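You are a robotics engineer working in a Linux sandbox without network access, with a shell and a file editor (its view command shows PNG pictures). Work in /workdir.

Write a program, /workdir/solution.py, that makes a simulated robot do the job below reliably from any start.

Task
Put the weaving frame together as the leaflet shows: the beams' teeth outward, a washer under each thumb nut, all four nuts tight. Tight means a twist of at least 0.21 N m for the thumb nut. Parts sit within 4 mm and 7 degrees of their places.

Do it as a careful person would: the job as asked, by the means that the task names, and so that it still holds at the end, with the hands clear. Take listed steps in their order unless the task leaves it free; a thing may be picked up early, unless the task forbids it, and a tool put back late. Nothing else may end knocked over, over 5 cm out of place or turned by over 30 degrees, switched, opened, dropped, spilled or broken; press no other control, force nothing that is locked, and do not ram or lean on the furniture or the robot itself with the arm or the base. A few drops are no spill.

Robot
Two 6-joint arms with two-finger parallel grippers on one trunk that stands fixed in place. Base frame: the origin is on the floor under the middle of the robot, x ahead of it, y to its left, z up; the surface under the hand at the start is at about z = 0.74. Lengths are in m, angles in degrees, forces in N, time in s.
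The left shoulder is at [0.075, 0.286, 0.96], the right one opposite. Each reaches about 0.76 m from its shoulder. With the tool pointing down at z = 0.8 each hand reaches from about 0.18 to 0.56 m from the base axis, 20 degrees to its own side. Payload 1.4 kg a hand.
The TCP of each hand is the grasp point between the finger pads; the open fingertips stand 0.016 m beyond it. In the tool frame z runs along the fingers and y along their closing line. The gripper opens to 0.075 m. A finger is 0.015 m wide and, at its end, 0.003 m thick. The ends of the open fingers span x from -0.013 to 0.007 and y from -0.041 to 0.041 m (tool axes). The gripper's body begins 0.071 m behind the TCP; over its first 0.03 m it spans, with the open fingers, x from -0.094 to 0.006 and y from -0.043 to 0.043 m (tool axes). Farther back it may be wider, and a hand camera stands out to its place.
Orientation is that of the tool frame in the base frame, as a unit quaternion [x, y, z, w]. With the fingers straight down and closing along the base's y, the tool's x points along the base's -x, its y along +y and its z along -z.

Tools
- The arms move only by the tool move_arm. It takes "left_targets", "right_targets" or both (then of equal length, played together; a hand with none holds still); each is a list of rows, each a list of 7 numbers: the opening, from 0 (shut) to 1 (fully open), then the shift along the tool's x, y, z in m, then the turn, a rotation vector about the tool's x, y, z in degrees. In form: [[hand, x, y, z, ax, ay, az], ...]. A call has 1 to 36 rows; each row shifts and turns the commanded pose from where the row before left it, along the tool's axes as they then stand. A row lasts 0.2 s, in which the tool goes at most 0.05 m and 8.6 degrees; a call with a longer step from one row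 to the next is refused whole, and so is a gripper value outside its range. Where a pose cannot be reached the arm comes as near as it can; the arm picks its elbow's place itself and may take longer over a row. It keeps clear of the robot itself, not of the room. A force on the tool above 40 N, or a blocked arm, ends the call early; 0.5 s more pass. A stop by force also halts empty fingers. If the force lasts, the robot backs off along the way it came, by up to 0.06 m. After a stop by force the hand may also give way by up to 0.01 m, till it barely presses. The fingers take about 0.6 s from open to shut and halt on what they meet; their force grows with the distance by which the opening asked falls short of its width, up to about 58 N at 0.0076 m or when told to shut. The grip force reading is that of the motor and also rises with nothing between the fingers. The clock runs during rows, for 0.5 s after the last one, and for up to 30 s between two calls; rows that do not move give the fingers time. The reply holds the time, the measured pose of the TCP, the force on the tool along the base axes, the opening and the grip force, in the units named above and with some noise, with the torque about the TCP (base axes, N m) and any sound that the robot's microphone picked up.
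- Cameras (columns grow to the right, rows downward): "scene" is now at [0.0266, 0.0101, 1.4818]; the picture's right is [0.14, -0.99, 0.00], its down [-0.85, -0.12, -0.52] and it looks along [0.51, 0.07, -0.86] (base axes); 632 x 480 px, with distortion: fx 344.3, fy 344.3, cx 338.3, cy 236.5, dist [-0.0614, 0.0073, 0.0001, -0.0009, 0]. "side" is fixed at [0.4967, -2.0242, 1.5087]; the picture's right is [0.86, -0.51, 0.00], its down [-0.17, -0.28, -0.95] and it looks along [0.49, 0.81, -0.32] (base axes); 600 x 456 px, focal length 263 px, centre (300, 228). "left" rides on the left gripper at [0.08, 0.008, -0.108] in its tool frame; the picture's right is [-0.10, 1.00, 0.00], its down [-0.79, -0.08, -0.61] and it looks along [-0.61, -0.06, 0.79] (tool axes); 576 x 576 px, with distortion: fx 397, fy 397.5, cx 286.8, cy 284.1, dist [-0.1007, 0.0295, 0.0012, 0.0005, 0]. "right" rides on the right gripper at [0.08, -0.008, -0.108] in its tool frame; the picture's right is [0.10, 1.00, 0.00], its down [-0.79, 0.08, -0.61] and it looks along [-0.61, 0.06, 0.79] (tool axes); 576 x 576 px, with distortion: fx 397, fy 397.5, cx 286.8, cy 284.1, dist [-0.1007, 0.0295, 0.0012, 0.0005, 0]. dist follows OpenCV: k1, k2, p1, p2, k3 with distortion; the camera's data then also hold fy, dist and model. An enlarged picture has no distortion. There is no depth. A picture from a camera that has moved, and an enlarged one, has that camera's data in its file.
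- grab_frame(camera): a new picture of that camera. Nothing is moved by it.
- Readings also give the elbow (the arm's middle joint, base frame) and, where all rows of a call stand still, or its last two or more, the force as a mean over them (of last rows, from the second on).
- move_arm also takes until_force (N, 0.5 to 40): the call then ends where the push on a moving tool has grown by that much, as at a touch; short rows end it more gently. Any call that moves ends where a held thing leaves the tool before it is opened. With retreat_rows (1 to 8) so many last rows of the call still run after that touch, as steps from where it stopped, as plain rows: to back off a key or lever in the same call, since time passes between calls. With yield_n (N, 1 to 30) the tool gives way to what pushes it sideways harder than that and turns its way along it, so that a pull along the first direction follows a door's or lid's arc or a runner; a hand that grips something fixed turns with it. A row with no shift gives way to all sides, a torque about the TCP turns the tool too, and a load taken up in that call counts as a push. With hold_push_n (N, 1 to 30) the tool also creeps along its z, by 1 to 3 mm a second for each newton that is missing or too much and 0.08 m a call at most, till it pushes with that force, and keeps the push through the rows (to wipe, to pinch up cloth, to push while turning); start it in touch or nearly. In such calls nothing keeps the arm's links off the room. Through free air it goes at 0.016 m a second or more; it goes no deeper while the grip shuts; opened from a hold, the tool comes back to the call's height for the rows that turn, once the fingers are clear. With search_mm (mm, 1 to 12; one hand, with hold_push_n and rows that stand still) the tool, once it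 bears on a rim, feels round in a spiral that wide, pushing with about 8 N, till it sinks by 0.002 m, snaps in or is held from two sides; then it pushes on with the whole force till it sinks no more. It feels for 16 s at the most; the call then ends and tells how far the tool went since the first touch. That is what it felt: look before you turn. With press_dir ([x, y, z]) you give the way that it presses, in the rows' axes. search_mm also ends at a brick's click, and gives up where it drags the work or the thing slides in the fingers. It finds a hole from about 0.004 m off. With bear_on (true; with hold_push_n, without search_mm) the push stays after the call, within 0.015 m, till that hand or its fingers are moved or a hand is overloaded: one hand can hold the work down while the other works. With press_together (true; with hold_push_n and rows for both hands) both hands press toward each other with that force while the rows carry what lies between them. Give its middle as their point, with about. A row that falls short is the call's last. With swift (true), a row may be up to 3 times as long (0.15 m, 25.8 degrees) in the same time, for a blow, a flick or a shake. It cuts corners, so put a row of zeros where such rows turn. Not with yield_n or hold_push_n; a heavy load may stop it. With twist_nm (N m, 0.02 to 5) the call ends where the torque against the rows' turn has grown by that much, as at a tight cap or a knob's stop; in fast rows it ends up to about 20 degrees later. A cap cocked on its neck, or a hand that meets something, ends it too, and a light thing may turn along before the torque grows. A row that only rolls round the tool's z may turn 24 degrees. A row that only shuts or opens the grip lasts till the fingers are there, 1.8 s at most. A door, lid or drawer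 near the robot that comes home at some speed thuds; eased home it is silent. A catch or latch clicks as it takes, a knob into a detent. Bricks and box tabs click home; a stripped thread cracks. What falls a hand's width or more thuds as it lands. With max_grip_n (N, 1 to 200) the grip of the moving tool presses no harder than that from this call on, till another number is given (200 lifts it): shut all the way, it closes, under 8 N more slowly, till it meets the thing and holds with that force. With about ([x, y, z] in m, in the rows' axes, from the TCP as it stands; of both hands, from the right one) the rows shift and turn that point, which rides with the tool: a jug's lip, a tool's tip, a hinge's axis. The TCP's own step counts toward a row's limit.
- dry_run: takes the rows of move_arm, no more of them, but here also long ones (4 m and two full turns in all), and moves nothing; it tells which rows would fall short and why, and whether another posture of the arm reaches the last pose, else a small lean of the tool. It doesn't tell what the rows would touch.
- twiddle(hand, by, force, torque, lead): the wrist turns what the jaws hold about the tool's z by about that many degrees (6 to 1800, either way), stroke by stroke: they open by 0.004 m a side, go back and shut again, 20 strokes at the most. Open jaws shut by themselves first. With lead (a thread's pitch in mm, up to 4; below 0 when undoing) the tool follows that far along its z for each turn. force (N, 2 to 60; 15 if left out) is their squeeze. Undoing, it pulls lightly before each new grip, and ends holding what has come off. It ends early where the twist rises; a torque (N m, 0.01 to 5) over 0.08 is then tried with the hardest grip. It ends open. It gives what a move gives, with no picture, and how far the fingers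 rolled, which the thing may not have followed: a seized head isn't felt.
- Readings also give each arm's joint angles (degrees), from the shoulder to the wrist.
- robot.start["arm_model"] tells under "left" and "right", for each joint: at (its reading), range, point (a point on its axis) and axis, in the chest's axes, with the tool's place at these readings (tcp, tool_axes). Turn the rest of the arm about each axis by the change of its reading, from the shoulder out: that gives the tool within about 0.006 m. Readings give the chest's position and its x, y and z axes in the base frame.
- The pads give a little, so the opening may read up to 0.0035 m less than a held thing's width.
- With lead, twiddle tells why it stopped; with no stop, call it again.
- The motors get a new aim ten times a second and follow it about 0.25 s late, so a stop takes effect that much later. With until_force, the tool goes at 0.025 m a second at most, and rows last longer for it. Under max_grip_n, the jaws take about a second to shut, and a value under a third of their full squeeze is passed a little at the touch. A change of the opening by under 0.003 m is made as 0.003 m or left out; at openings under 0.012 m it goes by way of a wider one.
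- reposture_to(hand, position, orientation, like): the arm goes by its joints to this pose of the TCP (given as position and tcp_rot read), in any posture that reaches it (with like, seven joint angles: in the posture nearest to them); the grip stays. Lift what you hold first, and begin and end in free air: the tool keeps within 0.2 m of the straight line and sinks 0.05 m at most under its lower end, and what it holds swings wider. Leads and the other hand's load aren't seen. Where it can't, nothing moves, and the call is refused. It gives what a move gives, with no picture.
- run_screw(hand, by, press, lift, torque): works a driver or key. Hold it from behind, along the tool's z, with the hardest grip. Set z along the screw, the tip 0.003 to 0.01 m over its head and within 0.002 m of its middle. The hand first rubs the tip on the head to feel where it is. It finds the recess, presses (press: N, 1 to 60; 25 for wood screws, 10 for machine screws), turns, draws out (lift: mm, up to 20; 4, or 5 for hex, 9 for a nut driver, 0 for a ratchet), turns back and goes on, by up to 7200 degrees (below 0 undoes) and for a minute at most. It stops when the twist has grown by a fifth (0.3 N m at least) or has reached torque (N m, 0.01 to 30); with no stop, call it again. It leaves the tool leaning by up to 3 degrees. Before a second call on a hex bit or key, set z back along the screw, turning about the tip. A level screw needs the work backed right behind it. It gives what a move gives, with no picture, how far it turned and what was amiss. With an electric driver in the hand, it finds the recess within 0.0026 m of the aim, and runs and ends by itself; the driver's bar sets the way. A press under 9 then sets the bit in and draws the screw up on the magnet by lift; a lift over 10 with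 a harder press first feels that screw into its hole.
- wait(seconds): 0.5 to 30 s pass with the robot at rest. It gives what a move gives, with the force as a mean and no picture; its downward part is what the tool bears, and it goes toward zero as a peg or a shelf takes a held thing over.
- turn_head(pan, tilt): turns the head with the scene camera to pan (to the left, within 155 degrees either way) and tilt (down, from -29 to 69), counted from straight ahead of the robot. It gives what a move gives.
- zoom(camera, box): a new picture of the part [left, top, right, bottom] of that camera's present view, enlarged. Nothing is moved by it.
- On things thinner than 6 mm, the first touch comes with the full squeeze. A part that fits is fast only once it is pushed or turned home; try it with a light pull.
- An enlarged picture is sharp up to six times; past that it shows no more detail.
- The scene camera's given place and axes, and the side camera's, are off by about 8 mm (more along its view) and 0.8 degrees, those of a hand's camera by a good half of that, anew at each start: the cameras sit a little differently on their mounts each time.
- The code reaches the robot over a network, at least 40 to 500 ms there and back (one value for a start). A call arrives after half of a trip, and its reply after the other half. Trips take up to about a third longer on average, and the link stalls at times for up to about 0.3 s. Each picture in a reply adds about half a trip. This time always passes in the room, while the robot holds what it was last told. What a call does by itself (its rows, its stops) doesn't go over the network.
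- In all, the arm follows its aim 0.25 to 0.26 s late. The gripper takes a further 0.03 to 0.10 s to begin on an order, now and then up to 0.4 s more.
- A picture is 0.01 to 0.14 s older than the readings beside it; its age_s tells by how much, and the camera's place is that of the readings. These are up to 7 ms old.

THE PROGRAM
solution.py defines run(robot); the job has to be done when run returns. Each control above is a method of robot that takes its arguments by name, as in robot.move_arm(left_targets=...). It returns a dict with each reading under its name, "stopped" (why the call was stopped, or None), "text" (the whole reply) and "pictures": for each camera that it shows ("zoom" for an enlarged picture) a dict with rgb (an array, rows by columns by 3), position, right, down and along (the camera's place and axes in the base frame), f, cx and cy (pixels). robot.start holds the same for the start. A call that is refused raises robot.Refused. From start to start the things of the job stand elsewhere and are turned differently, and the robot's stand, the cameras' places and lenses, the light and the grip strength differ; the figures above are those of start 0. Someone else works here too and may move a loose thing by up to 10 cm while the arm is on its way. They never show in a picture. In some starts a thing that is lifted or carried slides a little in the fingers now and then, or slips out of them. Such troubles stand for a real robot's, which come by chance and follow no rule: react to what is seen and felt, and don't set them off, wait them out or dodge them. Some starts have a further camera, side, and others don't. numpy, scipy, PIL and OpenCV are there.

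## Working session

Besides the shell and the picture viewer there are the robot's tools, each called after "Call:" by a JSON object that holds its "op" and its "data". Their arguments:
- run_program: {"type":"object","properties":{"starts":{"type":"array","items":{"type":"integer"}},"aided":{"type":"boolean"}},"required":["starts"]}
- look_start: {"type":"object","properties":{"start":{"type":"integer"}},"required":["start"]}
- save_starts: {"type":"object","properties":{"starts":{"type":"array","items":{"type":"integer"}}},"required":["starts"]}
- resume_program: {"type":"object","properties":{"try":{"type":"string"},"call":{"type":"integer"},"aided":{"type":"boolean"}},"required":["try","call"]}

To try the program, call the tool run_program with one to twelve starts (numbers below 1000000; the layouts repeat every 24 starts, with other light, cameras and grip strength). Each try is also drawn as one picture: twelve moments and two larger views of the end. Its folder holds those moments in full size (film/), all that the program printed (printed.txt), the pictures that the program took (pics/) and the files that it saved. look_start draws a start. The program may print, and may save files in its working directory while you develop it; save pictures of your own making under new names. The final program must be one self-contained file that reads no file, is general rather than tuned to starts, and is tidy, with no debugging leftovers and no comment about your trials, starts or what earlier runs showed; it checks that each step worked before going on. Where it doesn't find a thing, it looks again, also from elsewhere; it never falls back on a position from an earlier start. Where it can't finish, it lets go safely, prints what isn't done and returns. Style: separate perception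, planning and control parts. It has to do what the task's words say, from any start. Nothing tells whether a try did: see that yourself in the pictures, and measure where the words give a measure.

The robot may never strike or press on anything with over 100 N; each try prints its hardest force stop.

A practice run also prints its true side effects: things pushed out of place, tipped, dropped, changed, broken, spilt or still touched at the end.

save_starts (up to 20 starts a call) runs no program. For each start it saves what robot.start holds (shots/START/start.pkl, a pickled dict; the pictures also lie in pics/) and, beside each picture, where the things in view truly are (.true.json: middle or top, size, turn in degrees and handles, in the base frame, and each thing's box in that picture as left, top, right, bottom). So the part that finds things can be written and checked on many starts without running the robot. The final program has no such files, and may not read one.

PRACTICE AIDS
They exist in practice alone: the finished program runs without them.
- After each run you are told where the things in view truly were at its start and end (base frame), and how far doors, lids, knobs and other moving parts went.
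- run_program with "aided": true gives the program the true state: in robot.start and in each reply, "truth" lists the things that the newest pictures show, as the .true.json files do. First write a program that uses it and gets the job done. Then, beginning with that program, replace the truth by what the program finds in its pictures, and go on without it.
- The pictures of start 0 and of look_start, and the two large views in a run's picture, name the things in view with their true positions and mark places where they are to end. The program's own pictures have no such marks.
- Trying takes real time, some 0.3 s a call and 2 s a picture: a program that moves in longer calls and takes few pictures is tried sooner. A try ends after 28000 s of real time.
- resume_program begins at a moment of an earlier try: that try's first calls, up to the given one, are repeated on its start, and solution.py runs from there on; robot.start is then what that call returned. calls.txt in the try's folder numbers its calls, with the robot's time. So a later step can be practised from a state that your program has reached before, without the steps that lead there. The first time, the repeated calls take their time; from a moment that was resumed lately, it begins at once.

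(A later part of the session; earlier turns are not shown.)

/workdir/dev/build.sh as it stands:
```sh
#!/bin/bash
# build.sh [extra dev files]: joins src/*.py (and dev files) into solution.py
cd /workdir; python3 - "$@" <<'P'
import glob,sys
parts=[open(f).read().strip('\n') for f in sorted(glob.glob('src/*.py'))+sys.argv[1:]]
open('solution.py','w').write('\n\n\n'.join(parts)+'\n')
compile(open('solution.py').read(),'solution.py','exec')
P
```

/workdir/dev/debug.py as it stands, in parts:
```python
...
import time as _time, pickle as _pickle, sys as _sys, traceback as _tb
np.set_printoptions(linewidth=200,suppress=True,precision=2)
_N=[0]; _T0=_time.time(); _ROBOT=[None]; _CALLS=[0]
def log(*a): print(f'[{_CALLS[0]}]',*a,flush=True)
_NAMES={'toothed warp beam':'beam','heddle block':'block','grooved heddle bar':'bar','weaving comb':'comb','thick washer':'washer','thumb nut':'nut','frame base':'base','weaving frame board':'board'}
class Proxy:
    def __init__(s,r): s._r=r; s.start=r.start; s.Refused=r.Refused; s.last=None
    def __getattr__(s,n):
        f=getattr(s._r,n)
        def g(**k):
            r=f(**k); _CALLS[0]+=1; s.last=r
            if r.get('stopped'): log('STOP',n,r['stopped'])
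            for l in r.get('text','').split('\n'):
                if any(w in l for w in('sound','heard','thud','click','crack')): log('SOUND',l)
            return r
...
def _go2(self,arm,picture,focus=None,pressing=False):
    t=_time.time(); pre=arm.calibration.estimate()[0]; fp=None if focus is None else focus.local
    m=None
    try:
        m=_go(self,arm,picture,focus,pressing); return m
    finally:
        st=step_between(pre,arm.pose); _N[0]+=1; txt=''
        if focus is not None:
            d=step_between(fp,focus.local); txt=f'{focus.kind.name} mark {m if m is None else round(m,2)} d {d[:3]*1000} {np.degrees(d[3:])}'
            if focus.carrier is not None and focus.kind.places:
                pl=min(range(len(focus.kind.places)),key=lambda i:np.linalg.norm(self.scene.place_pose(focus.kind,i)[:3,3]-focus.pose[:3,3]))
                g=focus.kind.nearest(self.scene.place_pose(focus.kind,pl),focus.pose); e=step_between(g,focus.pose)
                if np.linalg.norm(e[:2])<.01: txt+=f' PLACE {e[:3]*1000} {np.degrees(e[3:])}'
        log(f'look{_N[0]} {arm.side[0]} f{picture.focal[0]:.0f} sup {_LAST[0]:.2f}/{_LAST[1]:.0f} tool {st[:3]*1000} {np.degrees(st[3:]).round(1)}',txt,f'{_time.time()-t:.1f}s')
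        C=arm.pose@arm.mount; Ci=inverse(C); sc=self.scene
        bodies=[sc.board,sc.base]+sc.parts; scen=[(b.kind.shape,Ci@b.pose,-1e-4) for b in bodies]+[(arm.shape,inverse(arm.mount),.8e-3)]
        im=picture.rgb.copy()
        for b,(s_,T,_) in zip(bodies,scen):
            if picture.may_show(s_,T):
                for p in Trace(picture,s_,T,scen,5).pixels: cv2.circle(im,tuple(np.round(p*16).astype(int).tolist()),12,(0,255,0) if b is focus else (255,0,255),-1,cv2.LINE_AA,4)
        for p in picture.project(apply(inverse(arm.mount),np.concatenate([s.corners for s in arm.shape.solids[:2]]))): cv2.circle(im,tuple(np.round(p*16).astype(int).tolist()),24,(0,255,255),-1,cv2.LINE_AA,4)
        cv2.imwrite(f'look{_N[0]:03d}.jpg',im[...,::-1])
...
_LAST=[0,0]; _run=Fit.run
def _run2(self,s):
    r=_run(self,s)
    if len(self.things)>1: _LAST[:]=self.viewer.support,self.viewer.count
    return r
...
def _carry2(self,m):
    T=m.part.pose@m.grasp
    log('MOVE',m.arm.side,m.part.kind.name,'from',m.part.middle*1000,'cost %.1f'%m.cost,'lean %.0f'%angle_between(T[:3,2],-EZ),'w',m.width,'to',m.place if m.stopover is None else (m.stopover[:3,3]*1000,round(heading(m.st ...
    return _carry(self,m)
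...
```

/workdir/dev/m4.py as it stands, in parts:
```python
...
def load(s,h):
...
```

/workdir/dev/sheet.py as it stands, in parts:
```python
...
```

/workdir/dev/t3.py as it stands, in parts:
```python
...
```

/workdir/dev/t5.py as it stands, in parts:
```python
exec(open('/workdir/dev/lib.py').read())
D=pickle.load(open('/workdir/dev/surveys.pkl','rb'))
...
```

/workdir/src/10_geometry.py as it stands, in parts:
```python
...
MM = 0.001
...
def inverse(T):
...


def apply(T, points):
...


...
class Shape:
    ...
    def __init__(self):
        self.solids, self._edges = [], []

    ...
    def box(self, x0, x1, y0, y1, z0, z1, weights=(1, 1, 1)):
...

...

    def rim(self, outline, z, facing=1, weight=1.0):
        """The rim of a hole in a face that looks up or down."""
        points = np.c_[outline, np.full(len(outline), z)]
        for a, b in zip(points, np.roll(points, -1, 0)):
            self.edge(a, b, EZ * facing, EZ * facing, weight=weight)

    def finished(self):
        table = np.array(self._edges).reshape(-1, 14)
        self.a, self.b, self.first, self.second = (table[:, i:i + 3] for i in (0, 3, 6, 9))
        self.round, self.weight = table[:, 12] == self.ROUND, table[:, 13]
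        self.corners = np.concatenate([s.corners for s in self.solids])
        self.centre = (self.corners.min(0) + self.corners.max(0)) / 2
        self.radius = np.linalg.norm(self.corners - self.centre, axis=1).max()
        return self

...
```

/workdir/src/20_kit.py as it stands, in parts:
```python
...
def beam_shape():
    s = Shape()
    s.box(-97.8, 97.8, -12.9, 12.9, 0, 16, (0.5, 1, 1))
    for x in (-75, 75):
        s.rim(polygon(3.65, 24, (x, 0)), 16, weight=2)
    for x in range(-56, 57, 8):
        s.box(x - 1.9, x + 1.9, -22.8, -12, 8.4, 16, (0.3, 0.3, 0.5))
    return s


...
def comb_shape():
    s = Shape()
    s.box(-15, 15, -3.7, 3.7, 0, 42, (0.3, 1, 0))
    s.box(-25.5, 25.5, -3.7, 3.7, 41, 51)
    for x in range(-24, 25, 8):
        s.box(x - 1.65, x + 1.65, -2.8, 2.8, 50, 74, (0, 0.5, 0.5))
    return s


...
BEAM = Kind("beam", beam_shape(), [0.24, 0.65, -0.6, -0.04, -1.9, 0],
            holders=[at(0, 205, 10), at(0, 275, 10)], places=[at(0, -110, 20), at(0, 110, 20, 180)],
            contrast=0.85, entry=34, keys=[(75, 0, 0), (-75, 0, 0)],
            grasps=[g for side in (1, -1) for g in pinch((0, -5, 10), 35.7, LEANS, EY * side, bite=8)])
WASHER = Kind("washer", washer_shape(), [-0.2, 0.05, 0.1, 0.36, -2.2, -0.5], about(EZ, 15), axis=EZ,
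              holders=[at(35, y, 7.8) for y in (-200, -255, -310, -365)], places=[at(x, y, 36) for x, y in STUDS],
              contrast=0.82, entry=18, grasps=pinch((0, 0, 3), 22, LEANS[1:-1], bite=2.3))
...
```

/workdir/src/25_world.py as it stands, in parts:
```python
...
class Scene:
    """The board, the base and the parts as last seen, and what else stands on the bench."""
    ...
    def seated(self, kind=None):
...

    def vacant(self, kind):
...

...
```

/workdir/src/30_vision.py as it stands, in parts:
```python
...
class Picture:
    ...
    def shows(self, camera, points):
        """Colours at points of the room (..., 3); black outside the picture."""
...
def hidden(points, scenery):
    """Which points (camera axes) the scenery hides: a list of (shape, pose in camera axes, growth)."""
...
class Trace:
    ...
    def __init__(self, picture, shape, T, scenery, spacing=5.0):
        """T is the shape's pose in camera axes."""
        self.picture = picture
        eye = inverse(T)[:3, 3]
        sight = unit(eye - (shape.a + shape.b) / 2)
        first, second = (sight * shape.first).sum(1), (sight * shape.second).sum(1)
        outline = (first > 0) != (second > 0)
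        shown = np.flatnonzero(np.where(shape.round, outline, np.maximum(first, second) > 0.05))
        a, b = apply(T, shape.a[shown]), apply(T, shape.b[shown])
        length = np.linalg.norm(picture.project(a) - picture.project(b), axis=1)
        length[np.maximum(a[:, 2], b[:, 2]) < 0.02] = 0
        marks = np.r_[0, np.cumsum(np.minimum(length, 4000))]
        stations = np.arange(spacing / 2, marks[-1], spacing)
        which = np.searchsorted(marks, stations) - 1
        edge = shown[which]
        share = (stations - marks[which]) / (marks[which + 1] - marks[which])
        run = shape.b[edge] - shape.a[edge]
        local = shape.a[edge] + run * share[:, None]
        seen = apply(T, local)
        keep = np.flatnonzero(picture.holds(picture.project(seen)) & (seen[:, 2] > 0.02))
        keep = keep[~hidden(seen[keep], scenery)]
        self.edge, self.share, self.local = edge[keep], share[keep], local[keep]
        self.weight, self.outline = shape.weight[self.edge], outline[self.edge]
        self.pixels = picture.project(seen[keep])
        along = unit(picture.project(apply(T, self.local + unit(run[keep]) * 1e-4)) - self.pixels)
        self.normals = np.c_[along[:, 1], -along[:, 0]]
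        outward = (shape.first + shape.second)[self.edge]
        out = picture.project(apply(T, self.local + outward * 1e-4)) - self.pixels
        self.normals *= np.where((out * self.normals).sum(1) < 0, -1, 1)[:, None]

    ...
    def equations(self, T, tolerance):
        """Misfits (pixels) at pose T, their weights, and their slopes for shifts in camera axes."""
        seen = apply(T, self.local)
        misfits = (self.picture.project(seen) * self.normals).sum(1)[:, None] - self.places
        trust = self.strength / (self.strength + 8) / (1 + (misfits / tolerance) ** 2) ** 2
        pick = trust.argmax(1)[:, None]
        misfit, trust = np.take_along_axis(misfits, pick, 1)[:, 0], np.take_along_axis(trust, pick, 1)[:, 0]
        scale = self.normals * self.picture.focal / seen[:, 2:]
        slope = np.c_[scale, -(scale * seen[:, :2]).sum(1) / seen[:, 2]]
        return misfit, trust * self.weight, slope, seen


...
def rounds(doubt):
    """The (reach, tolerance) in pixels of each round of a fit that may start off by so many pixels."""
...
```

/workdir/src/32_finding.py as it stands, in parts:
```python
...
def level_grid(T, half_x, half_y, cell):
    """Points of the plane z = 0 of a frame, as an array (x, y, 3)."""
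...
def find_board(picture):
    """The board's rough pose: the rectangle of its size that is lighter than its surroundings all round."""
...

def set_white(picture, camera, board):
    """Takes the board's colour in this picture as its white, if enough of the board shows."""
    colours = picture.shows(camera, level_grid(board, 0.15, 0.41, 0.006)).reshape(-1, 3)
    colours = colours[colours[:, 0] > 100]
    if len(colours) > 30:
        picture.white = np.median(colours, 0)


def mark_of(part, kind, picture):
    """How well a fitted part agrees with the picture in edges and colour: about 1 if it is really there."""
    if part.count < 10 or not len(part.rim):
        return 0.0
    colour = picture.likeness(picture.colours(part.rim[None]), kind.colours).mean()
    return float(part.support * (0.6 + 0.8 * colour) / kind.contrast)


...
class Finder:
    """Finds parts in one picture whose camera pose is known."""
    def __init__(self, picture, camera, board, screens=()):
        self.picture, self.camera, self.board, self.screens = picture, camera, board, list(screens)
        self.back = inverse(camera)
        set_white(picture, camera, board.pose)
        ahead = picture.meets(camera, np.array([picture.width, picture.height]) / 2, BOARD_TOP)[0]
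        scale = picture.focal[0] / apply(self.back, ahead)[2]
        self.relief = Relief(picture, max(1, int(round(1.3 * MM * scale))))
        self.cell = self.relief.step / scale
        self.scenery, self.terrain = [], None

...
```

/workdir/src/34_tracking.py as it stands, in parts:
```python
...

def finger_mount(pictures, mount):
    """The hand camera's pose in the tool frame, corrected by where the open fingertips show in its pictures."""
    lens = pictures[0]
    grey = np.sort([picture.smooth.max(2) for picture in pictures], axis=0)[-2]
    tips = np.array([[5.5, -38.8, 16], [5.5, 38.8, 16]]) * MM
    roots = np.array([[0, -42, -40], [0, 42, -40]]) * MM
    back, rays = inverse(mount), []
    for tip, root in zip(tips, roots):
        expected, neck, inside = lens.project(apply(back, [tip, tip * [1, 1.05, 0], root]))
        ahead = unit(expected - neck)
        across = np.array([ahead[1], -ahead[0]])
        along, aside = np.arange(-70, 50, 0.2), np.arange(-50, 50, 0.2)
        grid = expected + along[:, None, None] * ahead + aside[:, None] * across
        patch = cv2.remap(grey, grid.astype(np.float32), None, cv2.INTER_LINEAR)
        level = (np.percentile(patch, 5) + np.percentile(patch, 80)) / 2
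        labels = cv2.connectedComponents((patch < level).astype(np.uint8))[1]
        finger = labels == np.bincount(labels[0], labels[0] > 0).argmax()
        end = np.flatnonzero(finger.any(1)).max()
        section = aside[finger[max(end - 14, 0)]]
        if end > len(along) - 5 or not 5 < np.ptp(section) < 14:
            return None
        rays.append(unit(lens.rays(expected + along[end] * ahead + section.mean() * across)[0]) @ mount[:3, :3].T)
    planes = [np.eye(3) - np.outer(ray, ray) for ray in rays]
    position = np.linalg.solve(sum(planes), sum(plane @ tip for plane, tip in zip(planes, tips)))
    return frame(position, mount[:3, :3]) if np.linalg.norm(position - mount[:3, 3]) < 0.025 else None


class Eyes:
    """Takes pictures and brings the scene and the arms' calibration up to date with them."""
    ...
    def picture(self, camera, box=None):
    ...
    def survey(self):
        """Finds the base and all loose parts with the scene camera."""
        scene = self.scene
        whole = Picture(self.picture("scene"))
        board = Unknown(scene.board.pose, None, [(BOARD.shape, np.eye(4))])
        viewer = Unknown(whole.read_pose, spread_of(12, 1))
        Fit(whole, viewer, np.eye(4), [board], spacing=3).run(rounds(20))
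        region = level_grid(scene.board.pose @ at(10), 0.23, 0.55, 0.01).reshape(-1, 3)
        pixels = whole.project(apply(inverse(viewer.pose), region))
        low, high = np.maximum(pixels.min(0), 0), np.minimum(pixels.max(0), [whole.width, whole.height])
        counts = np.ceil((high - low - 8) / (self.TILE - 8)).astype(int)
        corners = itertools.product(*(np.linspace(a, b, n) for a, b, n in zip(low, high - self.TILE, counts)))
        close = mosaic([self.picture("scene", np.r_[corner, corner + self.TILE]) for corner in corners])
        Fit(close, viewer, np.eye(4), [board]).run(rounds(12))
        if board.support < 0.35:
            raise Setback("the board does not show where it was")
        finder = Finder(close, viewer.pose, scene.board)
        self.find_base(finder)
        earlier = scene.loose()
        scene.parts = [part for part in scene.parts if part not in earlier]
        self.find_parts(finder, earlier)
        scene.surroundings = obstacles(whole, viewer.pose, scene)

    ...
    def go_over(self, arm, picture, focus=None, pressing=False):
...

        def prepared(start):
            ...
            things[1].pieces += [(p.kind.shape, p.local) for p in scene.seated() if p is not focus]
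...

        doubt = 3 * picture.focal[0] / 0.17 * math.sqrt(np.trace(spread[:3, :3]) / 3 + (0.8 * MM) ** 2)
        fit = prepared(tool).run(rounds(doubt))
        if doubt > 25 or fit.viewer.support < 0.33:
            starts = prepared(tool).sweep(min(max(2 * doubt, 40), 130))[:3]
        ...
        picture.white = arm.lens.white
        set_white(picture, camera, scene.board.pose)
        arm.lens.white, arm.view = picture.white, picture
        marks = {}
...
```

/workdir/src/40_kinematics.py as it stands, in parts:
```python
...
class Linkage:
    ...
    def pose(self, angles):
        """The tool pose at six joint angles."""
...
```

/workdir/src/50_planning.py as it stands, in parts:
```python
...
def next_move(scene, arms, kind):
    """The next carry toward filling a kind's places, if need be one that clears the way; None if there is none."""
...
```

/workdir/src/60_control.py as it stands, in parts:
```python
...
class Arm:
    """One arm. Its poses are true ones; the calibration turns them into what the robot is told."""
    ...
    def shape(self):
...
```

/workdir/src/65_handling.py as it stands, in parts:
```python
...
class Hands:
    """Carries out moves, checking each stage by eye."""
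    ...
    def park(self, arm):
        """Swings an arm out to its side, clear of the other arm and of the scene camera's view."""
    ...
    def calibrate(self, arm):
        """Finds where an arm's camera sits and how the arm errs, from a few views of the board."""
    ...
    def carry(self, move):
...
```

```bash
cd /workdir; python3 - <<'E'
import re
p='src/32_finding.py'; s=open(p).read()
old=s[s.index('def set_white'):s.index('def mark_of')]
new='''def set_white(picture, camera, board, scenery=()):
    """Takes the board's colour in this picture as its white, if enough of the board shows."""
    points = level_grid(board, 0.15, 0.41, 0.008).reshape(-1, 3)
    colours = picture.shows(camera, points[None])[0]
    lit = np.flatnonzero((colours[:, 0] > 90) & (colours[:, 2] < colours[:, 1]))
    lit = lit[~hidden(apply(inverse(camera), points[lit]), scenery)]
    plain = lit[colours[lit].max(1) < 250]
    if len(plain) > 30:
        tint = np.median(colours[plain] / colours[plain, 1:2], 0)
        picture.white = tint * np.median(colours[lit, 2]) / tint[2]


'''
s=s.replace(old,new)
s=s.replace("""        set_white(picture, camera, board.pose)
        ahead""","""        ahead""")
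open(p,'w').write(s)
p='src/34_tracking.py'; s=open(p).read()
s=s.replace("""        finder = Finder(close, viewer.pose, scene.board)
""","""        set_white(close, viewer.pose, scene.board.pose)
        finder = Finder(close, viewer.pose, scene.board)
""")
s=s.replace("""        set_white(picture, camera, scene.board.pose)
""","""        covers = [(b.kind.shape, inverse(camera) @ b.pose, 2 * MM) for b in bodies + scene.seated()]
        set_white(picture, camera, scene.board.pose, fit.screens + covers[1:])
""")
open(p,'w').write(s)
for p in ('dev/t5.py','dev/t3.py'):
    s=open(p).read(); print(p,[l for l in s.split('\n') if 'Finder(' in l])
p='dev/debug.py'; s=open(p).read()
s=s.replace("""            r=f(**k); _CALLS[0]+=1; s.last=r
""","""            try: r=f(**k)
            except s.Refused as e:
                log('REFUSED',n,e); _record(n,k,str(e)); raise
            _CALLS[0]+=1; s.last=r; _record(n,k,r)
""")
s=s.replace("""s.last=None
    def __getattr__""","""s.last=None; _ROBOT[0]=s; _record('start',{},r.start)
    def __getattr__""")
s=s.replace("""def log(*a): print(f'[{_CALLS[0]}]',*a,flush=True)
""","""_LOG=open('log.txt','w'); _REC=None if globals().get('REPLAY') else open('record.pkl','wb')
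def log(*a): print(f'[{_CALLS[0]}]',*a,file=_LOG,flush=True)
def _record(n,k,r):
    if _REC is None: return
    if isinstance(r,dict): r=dict(r,pictures={c:dict(p,rgb=cv2.imencode('.png',np.asarray(p['rgb'],np.uint8),[cv2.IMWRITE_PNG_COMPRESSION,1])[1]) for c,p in (r.get('pictures') or {}).items()})
    _pickle.dump((n,k,r),_REC); _REC.flush()
class _P(_pickle.Pickler):
    def persistent_id(s,o):
        if isinstance(o,Proxy): return 'robot'
        if isinstance(o,Kind): return o.name.upper()
        if isinstance(o,type) and globals().get(o.__name__) is o: return o.__name__
class _U(_pickle.Unpickler):
    def persistent_load(s,i): return _ROBOT[0] if i=='robot' else globals()[i]
def snapshot(o):
    if _REC is None: return
    for a in o.arms: a.view=None
    with open(f'snap{_CALLS[0]:04d}.pkl','wb') as f: _P(f).dump((_N[0],o))
def restore(path):
    _N[0],o=_U(open(path,'rb')).load(); _CALLS[0]=int(path[-8:-4]); return o
""")
s=s.replace("""    T=m.part.pose@m.grasp
""","""    snapshot(self); T=m.part.pose@m.grasp
""")
open(p,'w').write(s)
E
sed -i 's/f=Finder(mosaic(d\[.tiles.\]),d\[.C.\],sc.board)/pic=mosaic(d["tiles"]); set_white(pic,d["C"],sc.board.pose); f=Finder(pic,d["C"],sc.board)/' dev/t5.py
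cat > dev/replay.py <<'E'
# usage: exec; replay(run, upto=None) feeds a run's recorded replies to the present code (cwd /tmp/rp)
import glob,pickle,sys,os,time
REPLAY=True
os.makedirs('/tmp/rp',exist_ok=True); os.chdir('/tmp/rp')
for _f in glob.glob('look*'): os.remove(_f)
exec(open('/workdir/dev/lib.py').read())
exec(compile(open('/workdir/dev/debug.py').read(),'/workdir/dev/debug.py','exec'))
class End(BaseException): pass
def rundir(run): return glob.glob(f'/workdir/runs/{run}*')[0]
def records(run):
    f=open(rundir(run)+'/record.pkl','rb'); out=[]
    while True:
        try: out.append(pickle.load(f))
        except EOFError: return out
def thaw(r): return dict(r,pictures={c:dict(p,rgb=cv2.imdecode(p['rgb'],1)) for c,p in r['pictures'].items()})
class Replay:
    class Refused(Exception): pass
    def __init__(s,run,skip=0,upto=10**9):
        s.rec=records(run); s.start=thaw(s.rec[0][2]); s.i=0; s.upto=upto
        try: first=int(open(rundir(run)+'/first.txt').read())
        except OSError: first=0
        while skip>first: s.i+=1; skip-=isinstance(s.rec[s.i][2],dict)
    def __getattr__(s,n):
        def g(**k):
            s.i+=1
            if s.i>=len(s.rec) or _CALLS[0]>=s.upto: raise End('end of record')
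            m,_,r=s.rec[s.i]
            if m!=n: raise End(f'diverged at {_CALLS[0]+1}: {n} vs {m}')
            if isinstance(r,str): raise s.Refused(r)
            return thaw(r)
        return g
def at_snap(run,call,upto=10**9):
    Proxy(Replay(run,call,upto)); return restore(f'{rundir(run)}/snap{call:04d}.pkl')
E
cat > dev/main1.py <<'E'
def _begin(robot):
    robot=Proxy(robot)
    if robot.start['time_s']>0:
        path=open('/workdir/dev/resume.txt').read().strip(); h=restore(path); open('first.txt','w').write(str(_CALLS[0])); return h
    scene=Scene(); arms=[Arm(robot,s) for s in('left','right')]; eyes=Eyes(robot,scene,arms); hands=Hands(scene,arms,eyes)
    for a in arms: hands.park(a)
    eyes.find_board(); eyes.survey()
    for a in arms: hands.calibrate(a); log(a.side,'mount',a.mount[:3,3]*1000,np.degrees(a.calibration.values[:18]))
    return hands
def run(robot):
    hands=_begin(robot); scene,arms=hands.scene,hands.arms
    for kind in (BEAM,WASHER):
        for i in range(12):
            if not scene.vacant(kind): break
            m=next_move(scene,arms,kind)
            if m is None: log('no move'); return
            hands.carry(m)
    snapshot(hands); print('done',_CALLS[0])
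E
dev/build.sh dev/debug.py dev/main1.py
```

```text
dev/t5.py ["    f=Finder(mosaic(d['tiles']),d['C'],sc.board); e.find_base(f); e.find_parts(f); sc.surroundings=obstacles(Picture(d['full']),d['C'],sc)"]
dev/t3.py ["    t0=time.time(); M=mosaic(d['tiles']); C=d['C']; board=Body(BOARD,d['B']); F=Finder(M,C,board); known=[]; out=[]"]
```

Call:
{"op": "run_program", "data": {"starts": [0]}}

```text
start 0: the program crashed; ended at 114 s after 53 calls; force stops 0; side effects: lap beam0 is still touched; picture: runs/011_start0/film.png
truly, at the start (base frame, m): toothed warp beam middle [0.51, 0.27, 0.767], turned -90.0 degrees; heddle block middle [0.571, -0.125, 0.768], turned 12.0 degrees; toothed warp beam middle [0.51, 0.34, 0.767], turned -90.0 degrees; heddle block middle [0.408, -0.283, 0.772], turned -116.0 degrees; grooved heddle bar middle [0.574, 0.486, 0.76], turned 134.0 degrees; weaving comb middle [0.62, -0.29, 0.789], turned -90.0 degrees; thick washer middle [0.544, -0.13, 0.759], turned -89.0 degrees; thick washer middle [0.545, -0.185, 0.759], turned -90.0 degrees; thick washer middle [0.545, -0.24, 0.759], turned -90.0 degrees; thick washer middle [0.545, -0.295, 0.759], turned -90.0 degrees; thumb nut middle [0.382, -0.163, 0.756], turned -147.0 degrees; thumb nut middle [0.368, -0.107, 0.756], turned -162.0 degrees; thumb nut middle [0.495, -0.203, 0.756], turned -163.0 degrees; thumb nut middle [0.38, -0.226, 0.756], turned -12.0 degrees; frame base middle [0.52, 0.07, 0.776], turned -90.0 degrees; weaving frame board middle [0.51, 0.07, 0.754], turned -90.0 degrees
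truly, at the end (base frame, m): toothed warp beam middle [0.515, -0.047, 0.831], turned -90.0 degrees; heddle block middle [0.571, -0.125, 0.768], turned 12.0 degrees; toothed warp beam middle [0.51, 0.34, 0.767], turned -90.0 degrees; heddle block middle [0.408, -0.283, 0.772], turned -116.0 degrees; grooved heddle bar middle [0.574, 0.486, 0.76], turned 134.0 degrees; weaving comb middle [0.62, -0.29, 0.789], turned -90.0 degrees; thick washer middle [0.544, -0.13, 0.759], turned -89.0 degrees; thick washer middle [0.545, -0.185, 0.759], turned -90.0 degrees; thick washer middle [0.545, -0.24, 0.759], turned -90.0 degrees; thick washer middle [0.545, -0.295, 0.759], turned -90.0 degrees; thumb nut middle [0.382, -0.163, 0.756], turned -147.0 degrees; thumb nut middle [0.368, -0.107, 0.756], turned -162.0 degrees; thumb nut middle [0.495, -0.203, 0.756], turned -163.0 degrees; thumb nut middle [0.38, -0.226, 0.756], turned -12.0 degrees; weaving frame board middle [0.51, 0.07, 0.754], turned -90.0 degrees; frame base middle [0.52, 0.07, 0.776], turned -90.0 degrees
Traceback (most recent call last):
  File "solution.py", line 1946, in run
    hands.carry(m)
    ~~~~~~~~~~~^^^
  File "solution.py", line 1920, in _carry2
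    return _carry(self,m)
  File "solution.py", line 1738, in carry
    self.seat(move.arm, move.place, move.width)
    ~~~~~~~~~^^^^^^^^^^^^^^^^^^^^^^^^^^^^^^^^^^
  File "solution.py", line 1817, in seat
    local = inverse(scene.base.pose) @ self.hover(arm, [scene.place_pose(kind, place)], width, kind.entry + 0.02)
                                       ~~~~~~~~~~^^^^^^^^^^^^^^^^^^^^^^^^^^^^^^^^^^^^^^^^^^^^^^^^^^^^^^^^^^^^^^^^
  File "solution.py", line 1785, in hover
    self.check_load(arm)
    ~~~~~~~~~~~~~~~^^^^^
  File "solution.py", line 1777, in check_load
    raise Setback(f"the {part.kind.name} is not in the fingers as it was")
<run_path>.Setback: the beam is not in the fingers as it was
```

```bash
cd /workdir; tail -n +14 $(ls -d runs/* | tail -1)/log.txt | cut -c1-230
```

```text
[36] MOVE left beam from [507.38 260.56 767.02] cost 3.2 lean 35 w 0.0357 to 0 t=87
[39] look11 l f397 sup 0.58/1019 tool [ 0.49 -1.8   1.02] [-0.2 -0.1 -0.3] beam mark 0.73 d [ 0.27  0.31 -0.01] [-0.   -0.    0.01] 0.1s
[42] look12 l f397 sup 0.42/1044 tool [ 0.74  0.62 -0.64] [0.2 0.2 0.1] beam mark 0.92 d [-1.9  -0.59  0.01] [ 0.   -0.01 -0.13] 0.1s
[44] look13 l f397 sup 0.47/956 tool [-0.83  0.79  0.87] [-0.1 -0.   0.1] beam mark 0.51 d [0. 0. 0.] [0. 0. 0.] 0.1s
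[51] look14 l f397 sup 0.60/700 tool [ 0.22 -0.47 -0.48] [-0.1  0.  -0. ] beam mark 0.61 d [ 0.12 -0.12  0.77] [ 0.39  0.04 -0.57] 0.1s
[53] look15 l f397 sup 0.66/471 tool [-0.14  0.19  0.46] [ 0.3 -0.4 -0.2] beam mark 0.6 d [0. 0. 0.] [0. 0. 0.] PLACE [-1.93 -1.19 54.35] [ 0.4  -0.2  -0.53] 0.1s
```

```bash
cd /workdir; python3 dev/sheet.py pics/s.png 2 500 runs/011_start0/look01[2-5].jpg
```

```text
(no output)
```

View /workdir/pics/s.png

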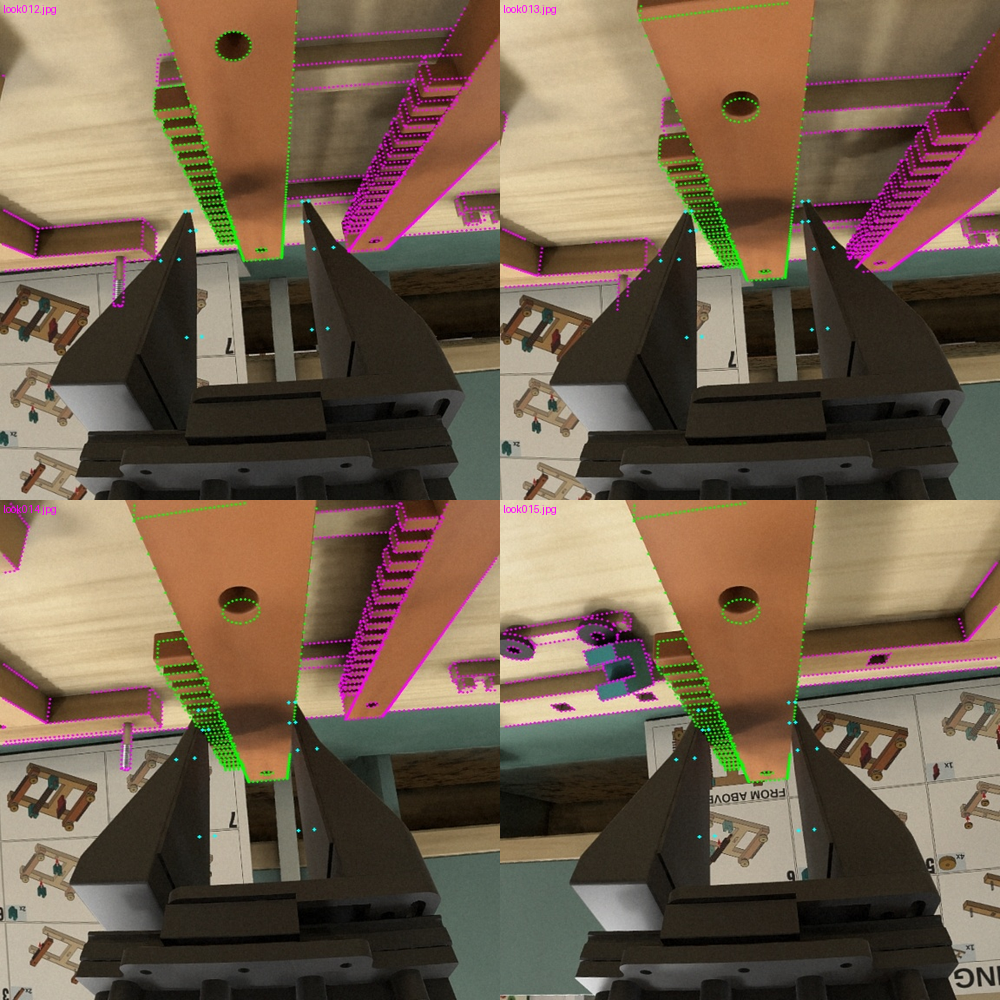

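```bash
cd /workdir; python3 - <<'E'
p='src/10_geometry.py'; s=open(p).read()
s=s.replace("self.solids, self._edges = [], []","self.solids, self._edges, self._teeth = [], [], []")
s=s.replace('''    def rim(self, outline''','''    def teeth(self, middles, half_width, *extent, weights):
        """A row of boxes along x. One is easily taken for another, so they only count in a close fit."""
        first = len(self._edges)
        for x in middles:
            self.box(x - half_width, x + half_width, *extent, weights)
        self._teeth += range(first, len(self._edges))

    def rim(self, outline''')
s=s.replace('''        self.corners = np.concatenate([s.corners for s in self.solids])
''','''        self.distinct = ~np.isin(np.arange(len(table)), self._teeth)
        self.corners = np.concatenate([s.corners for s in self.solids])
''')
open(p,'w').write(s)
p='src/20_kit.py'; s=open(p).read()
s=s.replace('''    for x in range(-56, 57, 8):
        s.box(x - 1.9, x + 1.9, -22.8, -12, 8.4, 16, (0.3, 0.3, 0.5))
''','''    s.teeth(range(-56, 57, 8), 1.9, -22.8, -12, 8.4, 16, weights=(0.3, 0.3, 0.5))
''')
s=s.replace('''    for x in range(-24, 25, 8):
        s.box(x - 1.65, x + 1.65, -2.8, 2.8, 50, 74, (0, 0.5, 0.5))
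''','''    s.teeth(range(-16, 17, 8), 1.65, -2.8, 2.8, 50, 74, weights=(0, 0.5, 0.5))
    for x in (-24, 24):
        s.box(x - 1.65, x + 1.65, -2.8, 2.8, 50, 74, (0, 0.5, 0.5))
''')
open(p,'w').write(s)
p='src/30_vision.py'; s=open(p).read()
s=s.replace("self.weight, self.outline = shape.weight[self.edge], outline[self.edge]","self.weight, self.outline, self.distinct = shape.weight[self.edge], outline[self.edge], shape.distinct[self.edge]")
s=s.replace("return misfit, trust * self.weight, slope, seen","return misfit, trust * self.weight * (self.distinct | (tolerance < 1)), slope, seen")
open(p,'w').write(s)
p='src/34_tracking.py'; s=open(p).read()
s=s.replace('''        doubt = 3 * picture.focal[0] / 0.17 * math.sqrt(np.trace(spread[:3, :3]) / 3 + (0.8 * MM) ** 2)
        fit = prepared(tool).run(rounds(doubt))
''','''        doubt = 3 * picture.focal[0] / 0.17 * math.sqrt(np.trace(spread[:3, :3]) / 3 + (0.8 * MM) ** 2)
        fit = prepared(tool).run(rounds(doubt + picture.focal[0] / 60))
''')
open(p,'w').write(s)
E
cat > /tmp/a.py <<'E'
exec(open('/workdir/dev/replay.py').read()); exec(open('/workdir/dev/main1.py').read())
try: run(Replay(sys.argv[1]))
except End as e: print(e)
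E
cp /tmp/a.py dev/rerun.py; python3 dev/rerun.py 011; cut -c1-200 /tmp/rp/log.txt
```

```text
diverged at 42: move_arm vs grab_frame
[15] SURVEY 4s base [509.79  60.58] beam [504 261 767]; beam [505 331 767]; comb [ 602 -301  789]; bar [572 475 760]; block [ 391 -290  772]; block~ [ 557 -135  768]; nut [ 354 -113  756]; nut [ 367 -
[25] look1 l f397 sup 0.34/829 tool [-1.53 -8.07  5.12] [-1.  -2.2 -1.4]  0.8s
[25] look2 l f397 sup 0.64/886 tool [ 0.35 -3.03  3.72] [ 0.5 -0.6  0.2]  0.1s
[25] look3 l f397 sup 0.62/935 tool [1.74 1.17 0.89] [-0.7 -0.4 -0. ]  0.1s
[25] look4 l f397 sup 0.59/594 tool [ 0.2  -0.76 -0.82] [ 0.1 -0.2 -0.1]  0.1s
[25] look5 l f397 sup 0.66/1029 tool [ 0.09 -0.71  0.51] [-0.1 -0.1 -0. ]  0.1s
[25] left mount [  79.37    8.19 -106.38] [-0.62 -0.21 -0.66 -2.   -0.76  0.65  0.    1.18  1.89  5.1   9.27  1.49  0.11 -0.02  0.01 -0.   -0.02 -0.02]
[36] look6 r f397 sup 0.29/952 tool [-10.45  -9.59   4.65] [-0.4  0.2 -3. ]  1.0s
[36] look7 r f397 sup 0.63/979 tool [1.52 2.09 0.27] [-0.  -0.3  0.2]  0.1s
[36] look8 r f397 sup 0.60/717 tool [ 0.6  -0.86  0.57] [ 0.2 -0.1 -0.1]  0.1s
[36] look9 r f397 sup 0.59/445 tool [ 0.22  0.13 -0.97] [ 0.   0.1 -0.1]  0.1s
[36] look10 r f397 sup 0.64/816 tool [ 0.16 -0.36  0.32] [-0.1 -0.  -0. ]  0.1s
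[36] right mount [  78.76  -10.74 -106.73] [-1.2  -0.39  0.06  0.82  0.18  1.58  0.    1.22  1.98  4.17 10.13  1.49  0.11 -0.    0.01 -0.01  0.   -0.01]
[36] MOVE left beam from [503.86 260.68 766.99] cost 3.2 lean 35 w 0.0357 to 0 t=8
[39] look11 l f397 sup 0.63/1027 tool [ 0.16 -1.77  0.89] [-0.2 -0.2 -0.3] beam mark 1.02 d [ 0.05  0.26 -0.02] [ 0.   -0.    0.04] 0.1s
```

```bash
cd /workdir; python3 - <<'E'
p='dev/debug.py'; s=open(p).read()
s=s.replace("    if len(self.things)>1: _LAST[:]=self.viewer.support,self.viewer.count","    if len(self.things)>1 and self.viewer.support>_LAST[0]: _LAST[:]=self.viewer.support,self.viewer.count")
s=s.replace("    m=None\n","    m=None; _LAST[:]=0,0\n")
s=s.replace("f'{_time.time()-t:.1f}s')\n        C=","f'o{arm.opening*1000:.1f}')\n        C=")
s=s.replace("np.set_printoptions(linewidth=200,suppress=True,precision=2)","np.set_printoptions(linewidth=200,suppress=True,precision=1)")
open(p,'w').write(s)
E
cat > dev/L <<'E'
#!/bin/bash
# L [from-line] [run]: the newest run's log, squeezed
d=$(ls -d /workdir/runs/${2:-}* | tail -1); tail -n ${1:-+14} $d/log.txt | sed 's/  */ /g; s/\[ /[/g; s/ \]/]/g' | cut -c1-200
E
chmod +x dev/L; dev/build.sh dev/debug.py dev/main1.py
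```

```text
(no output)
```

Call:
{"op": "run_program", "data": {"starts": [0]}}

```text
start 0: the program crashed; ended at 128 s after 70 calls; force stops 0; side effects: none; picture: runs/012_start0/film.png
truly, at the start (base frame, m): toothed warp beam middle [0.51, 0.27, 0.767], turned -90.0 degrees; heddle block middle [0.571, -0.125, 0.768], turned 12.0 degrees; toothed warp beam middle [0.51, 0.34, 0.767], turned -90.0 degrees; heddle block middle [0.408, -0.283, 0.772], turned -116.0 degrees; grooved heddle bar middle [0.574, 0.486, 0.76], turned 134.0 degrees; weaving comb middle [0.62, -0.29, 0.789], turned -90.0 degrees; thick washer middle [0.544, -0.13, 0.759], turned -89.0 degrees; thick washer middle [0.545, -0.185, 0.759], turned -90.0 degrees; thick washer middle [0.545, -0.24, 0.759], turned -90.0 degrees; thick washer middle [0.545, -0.295, 0.759], turned -90.0 degrees; thumb nut middle [0.382, -0.163, 0.756], turned -147.0 degrees; thumb nut middle [0.368, -0.107, 0.756], turned -162.0 degrees; thumb nut middle [0.495, -0.203, 0.756], turned -163.0 degrees; thumb nut middle [0.38, -0.226, 0.756], turned -12.0 degrees; frame base middle [0.52, 0.07, 0.776], turned -90.0 degrees; weaving frame board middle [0.51, 0.07, 0.754], turned -90.0 degrees
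truly, at the end (base frame, m): toothed warp beam middle [0.52, -0.046, 0.787], turned -90.0 degrees; heddle block middle [0.571, -0.125, 0.768], turned 12.0 degrees; toothed warp beam middle [0.51, 0.34, 0.767], turned -90.0 degrees; heddle block middle [0.408, -0.283, 0.772], turned -116.0 degrees; grooved heddle bar middle [0.574, 0.486, 0.76], turned 134.0 degrees; weaving comb middle [0.62, -0.29, 0.789], turned -90.0 degrees; thick washer middle [0.544, -0.13, 0.759], turned -89.0 degrees; thick washer middle [0.545, -0.185, 0.759], turned -90.0 degrees; thick washer middle [0.545, -0.24, 0.759], turned -90.0 degrees; thick washer middle [0.545, -0.295, 0.759], turned -90.0 degrees; thumb nut middle [0.382, -0.163, 0.756], turned -147.0 degrees; thumb nut middle [0.368, -0.107, 0.756], turned -162.0 degrees; thumb nut middle [0.495, -0.203, 0.756], turned -163.0 degrees; thumb nut middle [0.38, -0.226, 0.756], turned -12.0 degrees; weaving frame board middle [0.51, 0.07, 0.754], turned -90.0 degrees; frame base middle [0.52, 0.07, 0.776], turned -90.0 degrees
Traceback (most recent call last):
  File "solution.py", line 1954, in run
    hands.carry(m)
    ~~~~~~~~~~~^^^
  File "solution.py", line 1928, in _carry2
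    return _carry(self,m)
  File "solution.py", line 1746, in carry
    self.seat(move.arm, move.place, move.width)
    ~~~~~~~~~^^^^^^^^^^^^^^^^^^^^^^^^^^^^^^^^^^
  File "solution.py", line 1853, in seat
    raise Setback(f"the {kind.name} does not sit in its place")
<run_path>.Setback: the beam does not sit in its place
```

```bash
cd /workdir; dev/L
```

```text
[36] MOVE left beam from [504. 261.2 767.] cost 3.2 lean 35 w 0.0357 to 0 t=69
[39] look11 l f397 sup 0.61/1016 tool [-0.2 -1.6 0.7] [-0.1 -0.2 -0.2] beam mark 1.04 d [-0. 0.3 -0.] [0. -0. 0.] o46.0
[42] look12 l f397 sup 0.58/1001 tool [0.1 0.5 0.8] [0.1 -0. 0.1] beam mark 0.94 d [-0. -0.1 -0.] [0. 0. -0.] o46.0
[44] look13 l f397 sup 0.56/926 tool [0.1 -0. 0.] [-0. 0.1 0.1] beam mark 0.9 d [-0. -0.1 0.] [0. -0. -0.] o46.0
[51] look14 l f397 sup 0.59/669 tool [-0.1 0.7 -0.6] [-0. 0.1 0.1] beam mark 0.91 d [0.7 0. -0.2] [-0.1 -0.2 -0.2] o35.5
[53] look15 l f397 sup 0.68/462 tool [0.2 -0. 0.1] [0.3 -0.4 -0.2] beam mark 0.86 d [0.1 -0. -0.1] [0. 0.1 -0.] PLACE [-0.9 -2.1 55.7] [0.2 -0.3 -0.5] o35.5
[58] look16 l f397 sup 0.67/470 tool [1. 1.2 0.4] [0. -0. 0.] beam mark 0.89 d [0. -0. -0.] [0. 0. -0.] PLACE [1.8 0.7 37.2] [0.3 0.1 -0.1] o35.5
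[63] look17 l f397 sup 0.66/469 tool [0.3 0.5 -0.2] [-0. -0. 0.1] beam mark 0.89 d [0. 0. -0.] [-0. 0. -0.] PLACE [-0.4 0.3 36.9] [0.1 0.1 0.1] o35.5
[65] look18 l f397 sup 0.57/525 tool [-0.3 0.2 -0.7] [0.1 0.2 -0.1] beam mark 0.86 d [-0. -0. 0.] [0. 0. 0.] PLACE [-0.9 1.1 26.1] [-0.1 0. -0.] o35.5
[67] look19 l f397 sup 0.57/477 tool [0.2 -0.2 2.] [0. -0.1 -0.] beam mark 0.75 d [0.7 -0. -0.4] [0.1 4.2 -0.1] PLACE [-0. -0.7 10.3] [0.5 4. 0.1] o35.5
[70] look20 l f397 sup 0.57/823 tool [-0.1 -0.5 -0.8] [0. 0. -0.1] beam mark 0.83 d [0.3 -0.7 9.9] [0.3 4. 0.1] PLACE [0.3 -0.7 9.9] [0.4 4. 0.1] o45.4
```

```bash
cd /workdir; cat > dev/calls.py <<'E'
# calls.py RUN FROM TO : readings of the recorded calls
import pickle,glob,sys,numpy as np,os
np.set_printoptions(linewidth=200,suppress=True,precision=1)
d=glob.glob(f'/workdir/runs/{sys.argv[1]}*')[0]; f=open(d+'/record.pkl','rb'); n=int(open(d+'/first.txt').read())-1 if os.path.exists(d+'/first.txt') else -1
while True:
    try: name,k,r=pickle.load(f)
    except EOFError: break
    if not isinstance(r,dict): continue
    n+=1
    if int(sys.argv[2])<=n<=int(sys.argv[3]) and 'left_position' in r and name!='start':
        s='left' if 'left_targets' in k or k.get('hand')=='left' else 'right'; rows=np.array(k.get(s+'_targets',[[0]*7]))
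        print(n,s[0],f"t{r['time_s']:.1f}",len(rows),rows[:,1:4].sum(0)*1000,rows[:,4:].sum(0),{a:b for a,b in k.items() if 'targets' not in a} or '','p',np.array(r[s+'_position'])*1000,'F',r[s+'_contact_force'],'T',r[s+'_wrist_torque'],'o',r[s+'_opening'],r[s+'_grip_force'],r['stopped'] or '')
        if len(sys.argv)>4: print(r['text'])
E
python3 dev/calls.py 012 54 70 | sed 's/  */ /g'; python3 dev/sheet.py pics/s.png 3 450 runs/012_start0/look01[89].jpg runs/012_start0/look020.jpg
```

```text
54 l t115.0 3 [ 9.8 2.7 16.9] [-0.2 0.4 -0.7] p [517.7 -39.8 823. ] F [0.3, -0.8, -0.3] T [-0.01, 0.05, -0.02] o 0.0355 25.8 
55 l t115.8 1 [ 1.2 -2.9 -0.3] [ 0.2 0.1 -0. ] p [517. -42.6 821.9] F [1.6, -1.1, 0.1] T [0.02, 0.05, 0.0] o 0.0355 25.6 
56 l t116.6 1 [ 0. -0.1 -0.8] [-0.1 0.2 0.5] p [517.2 -43.6 823.6] F [-1.9, 2.1, -0.9] T [-0.02, 0.0, -0.03] o 0.0355 26.1 
57 l t117.4 1 [0.9 1.3 0.6] [-0. 0.1 0.3] p [517.6 -43. 822.9] F [-1.6, 2.0, -0.2] T [-0.02, 0.01, -0.01] o 0.0355 25.5 
59 l t118.5 1 [ 2.1 -0.8 -0.6] [ 0.2 -0.1 -0.2] p [516.1 -42.7 820.4] F [1.5, -2.1, -1.5] T [0.05, 0.03, -0.02] o 0.0355 25.4 
60 l t119.3 1 [-0.7 -0.9 -1.8] [-0. -0.3 -0.3] p [515.8 -43.5 821.7] F [4.2, -3.6, -0.8] T [0.03, 0.02, -0.02] o 0.0355 25.7 
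61 l t120.2 1 [-0.1 -0.4 -0.5] [-0. 0.3 0.2] p [515.7 -43.4 823.7] F [-5.0, 5.5, -0.5] T [-0.01, -0.04, 0.02] o 0.0355 26.1 
62 l t121.0 1 [ 1.1 -0.4 1.3] [ 0. -0. 0.1] p [515.1 -43.9 822.9] F [-0.1, -0.1, -0.1] T [-0.01, 0.04, 0.02] o 0.0355 25.5 
64 l t122.9 5 [ 4.4 -0.4 6.8] [ 0.1 -0. 0. ] p [515. -42.7 812.5] F [2.2, -1.9, -0.8] T [0.02, 0.05, -0.03] o 0.0355 26.0 
66 l t125.6 9 [15.1 -2.2 22. ] [-0.1 0.1 0.2] p [515.7 -44.7 794.2] F [-5.6, 3.8, 9.2] T [-0.04, 0.17, -0.09] o 0.0355 26.3 
68 l t127.2 1 [0. 0. 0.] [0. 0. 0.] p [516.6 -44.6 795.8] F [-0.4, 0.0, 0.7] T [-0.04, 0.03, 0.0] o 0.0454 0.0 
69 l t128.2 2 [ -9.6 0.4 -13.5] [ 0. -0. -0.] p [515.2 -45.9 803.2] F [-1.0, 1.3, -1.3] T [-0.02, -0.03, -0.01] o 0.0454 0.1 
```

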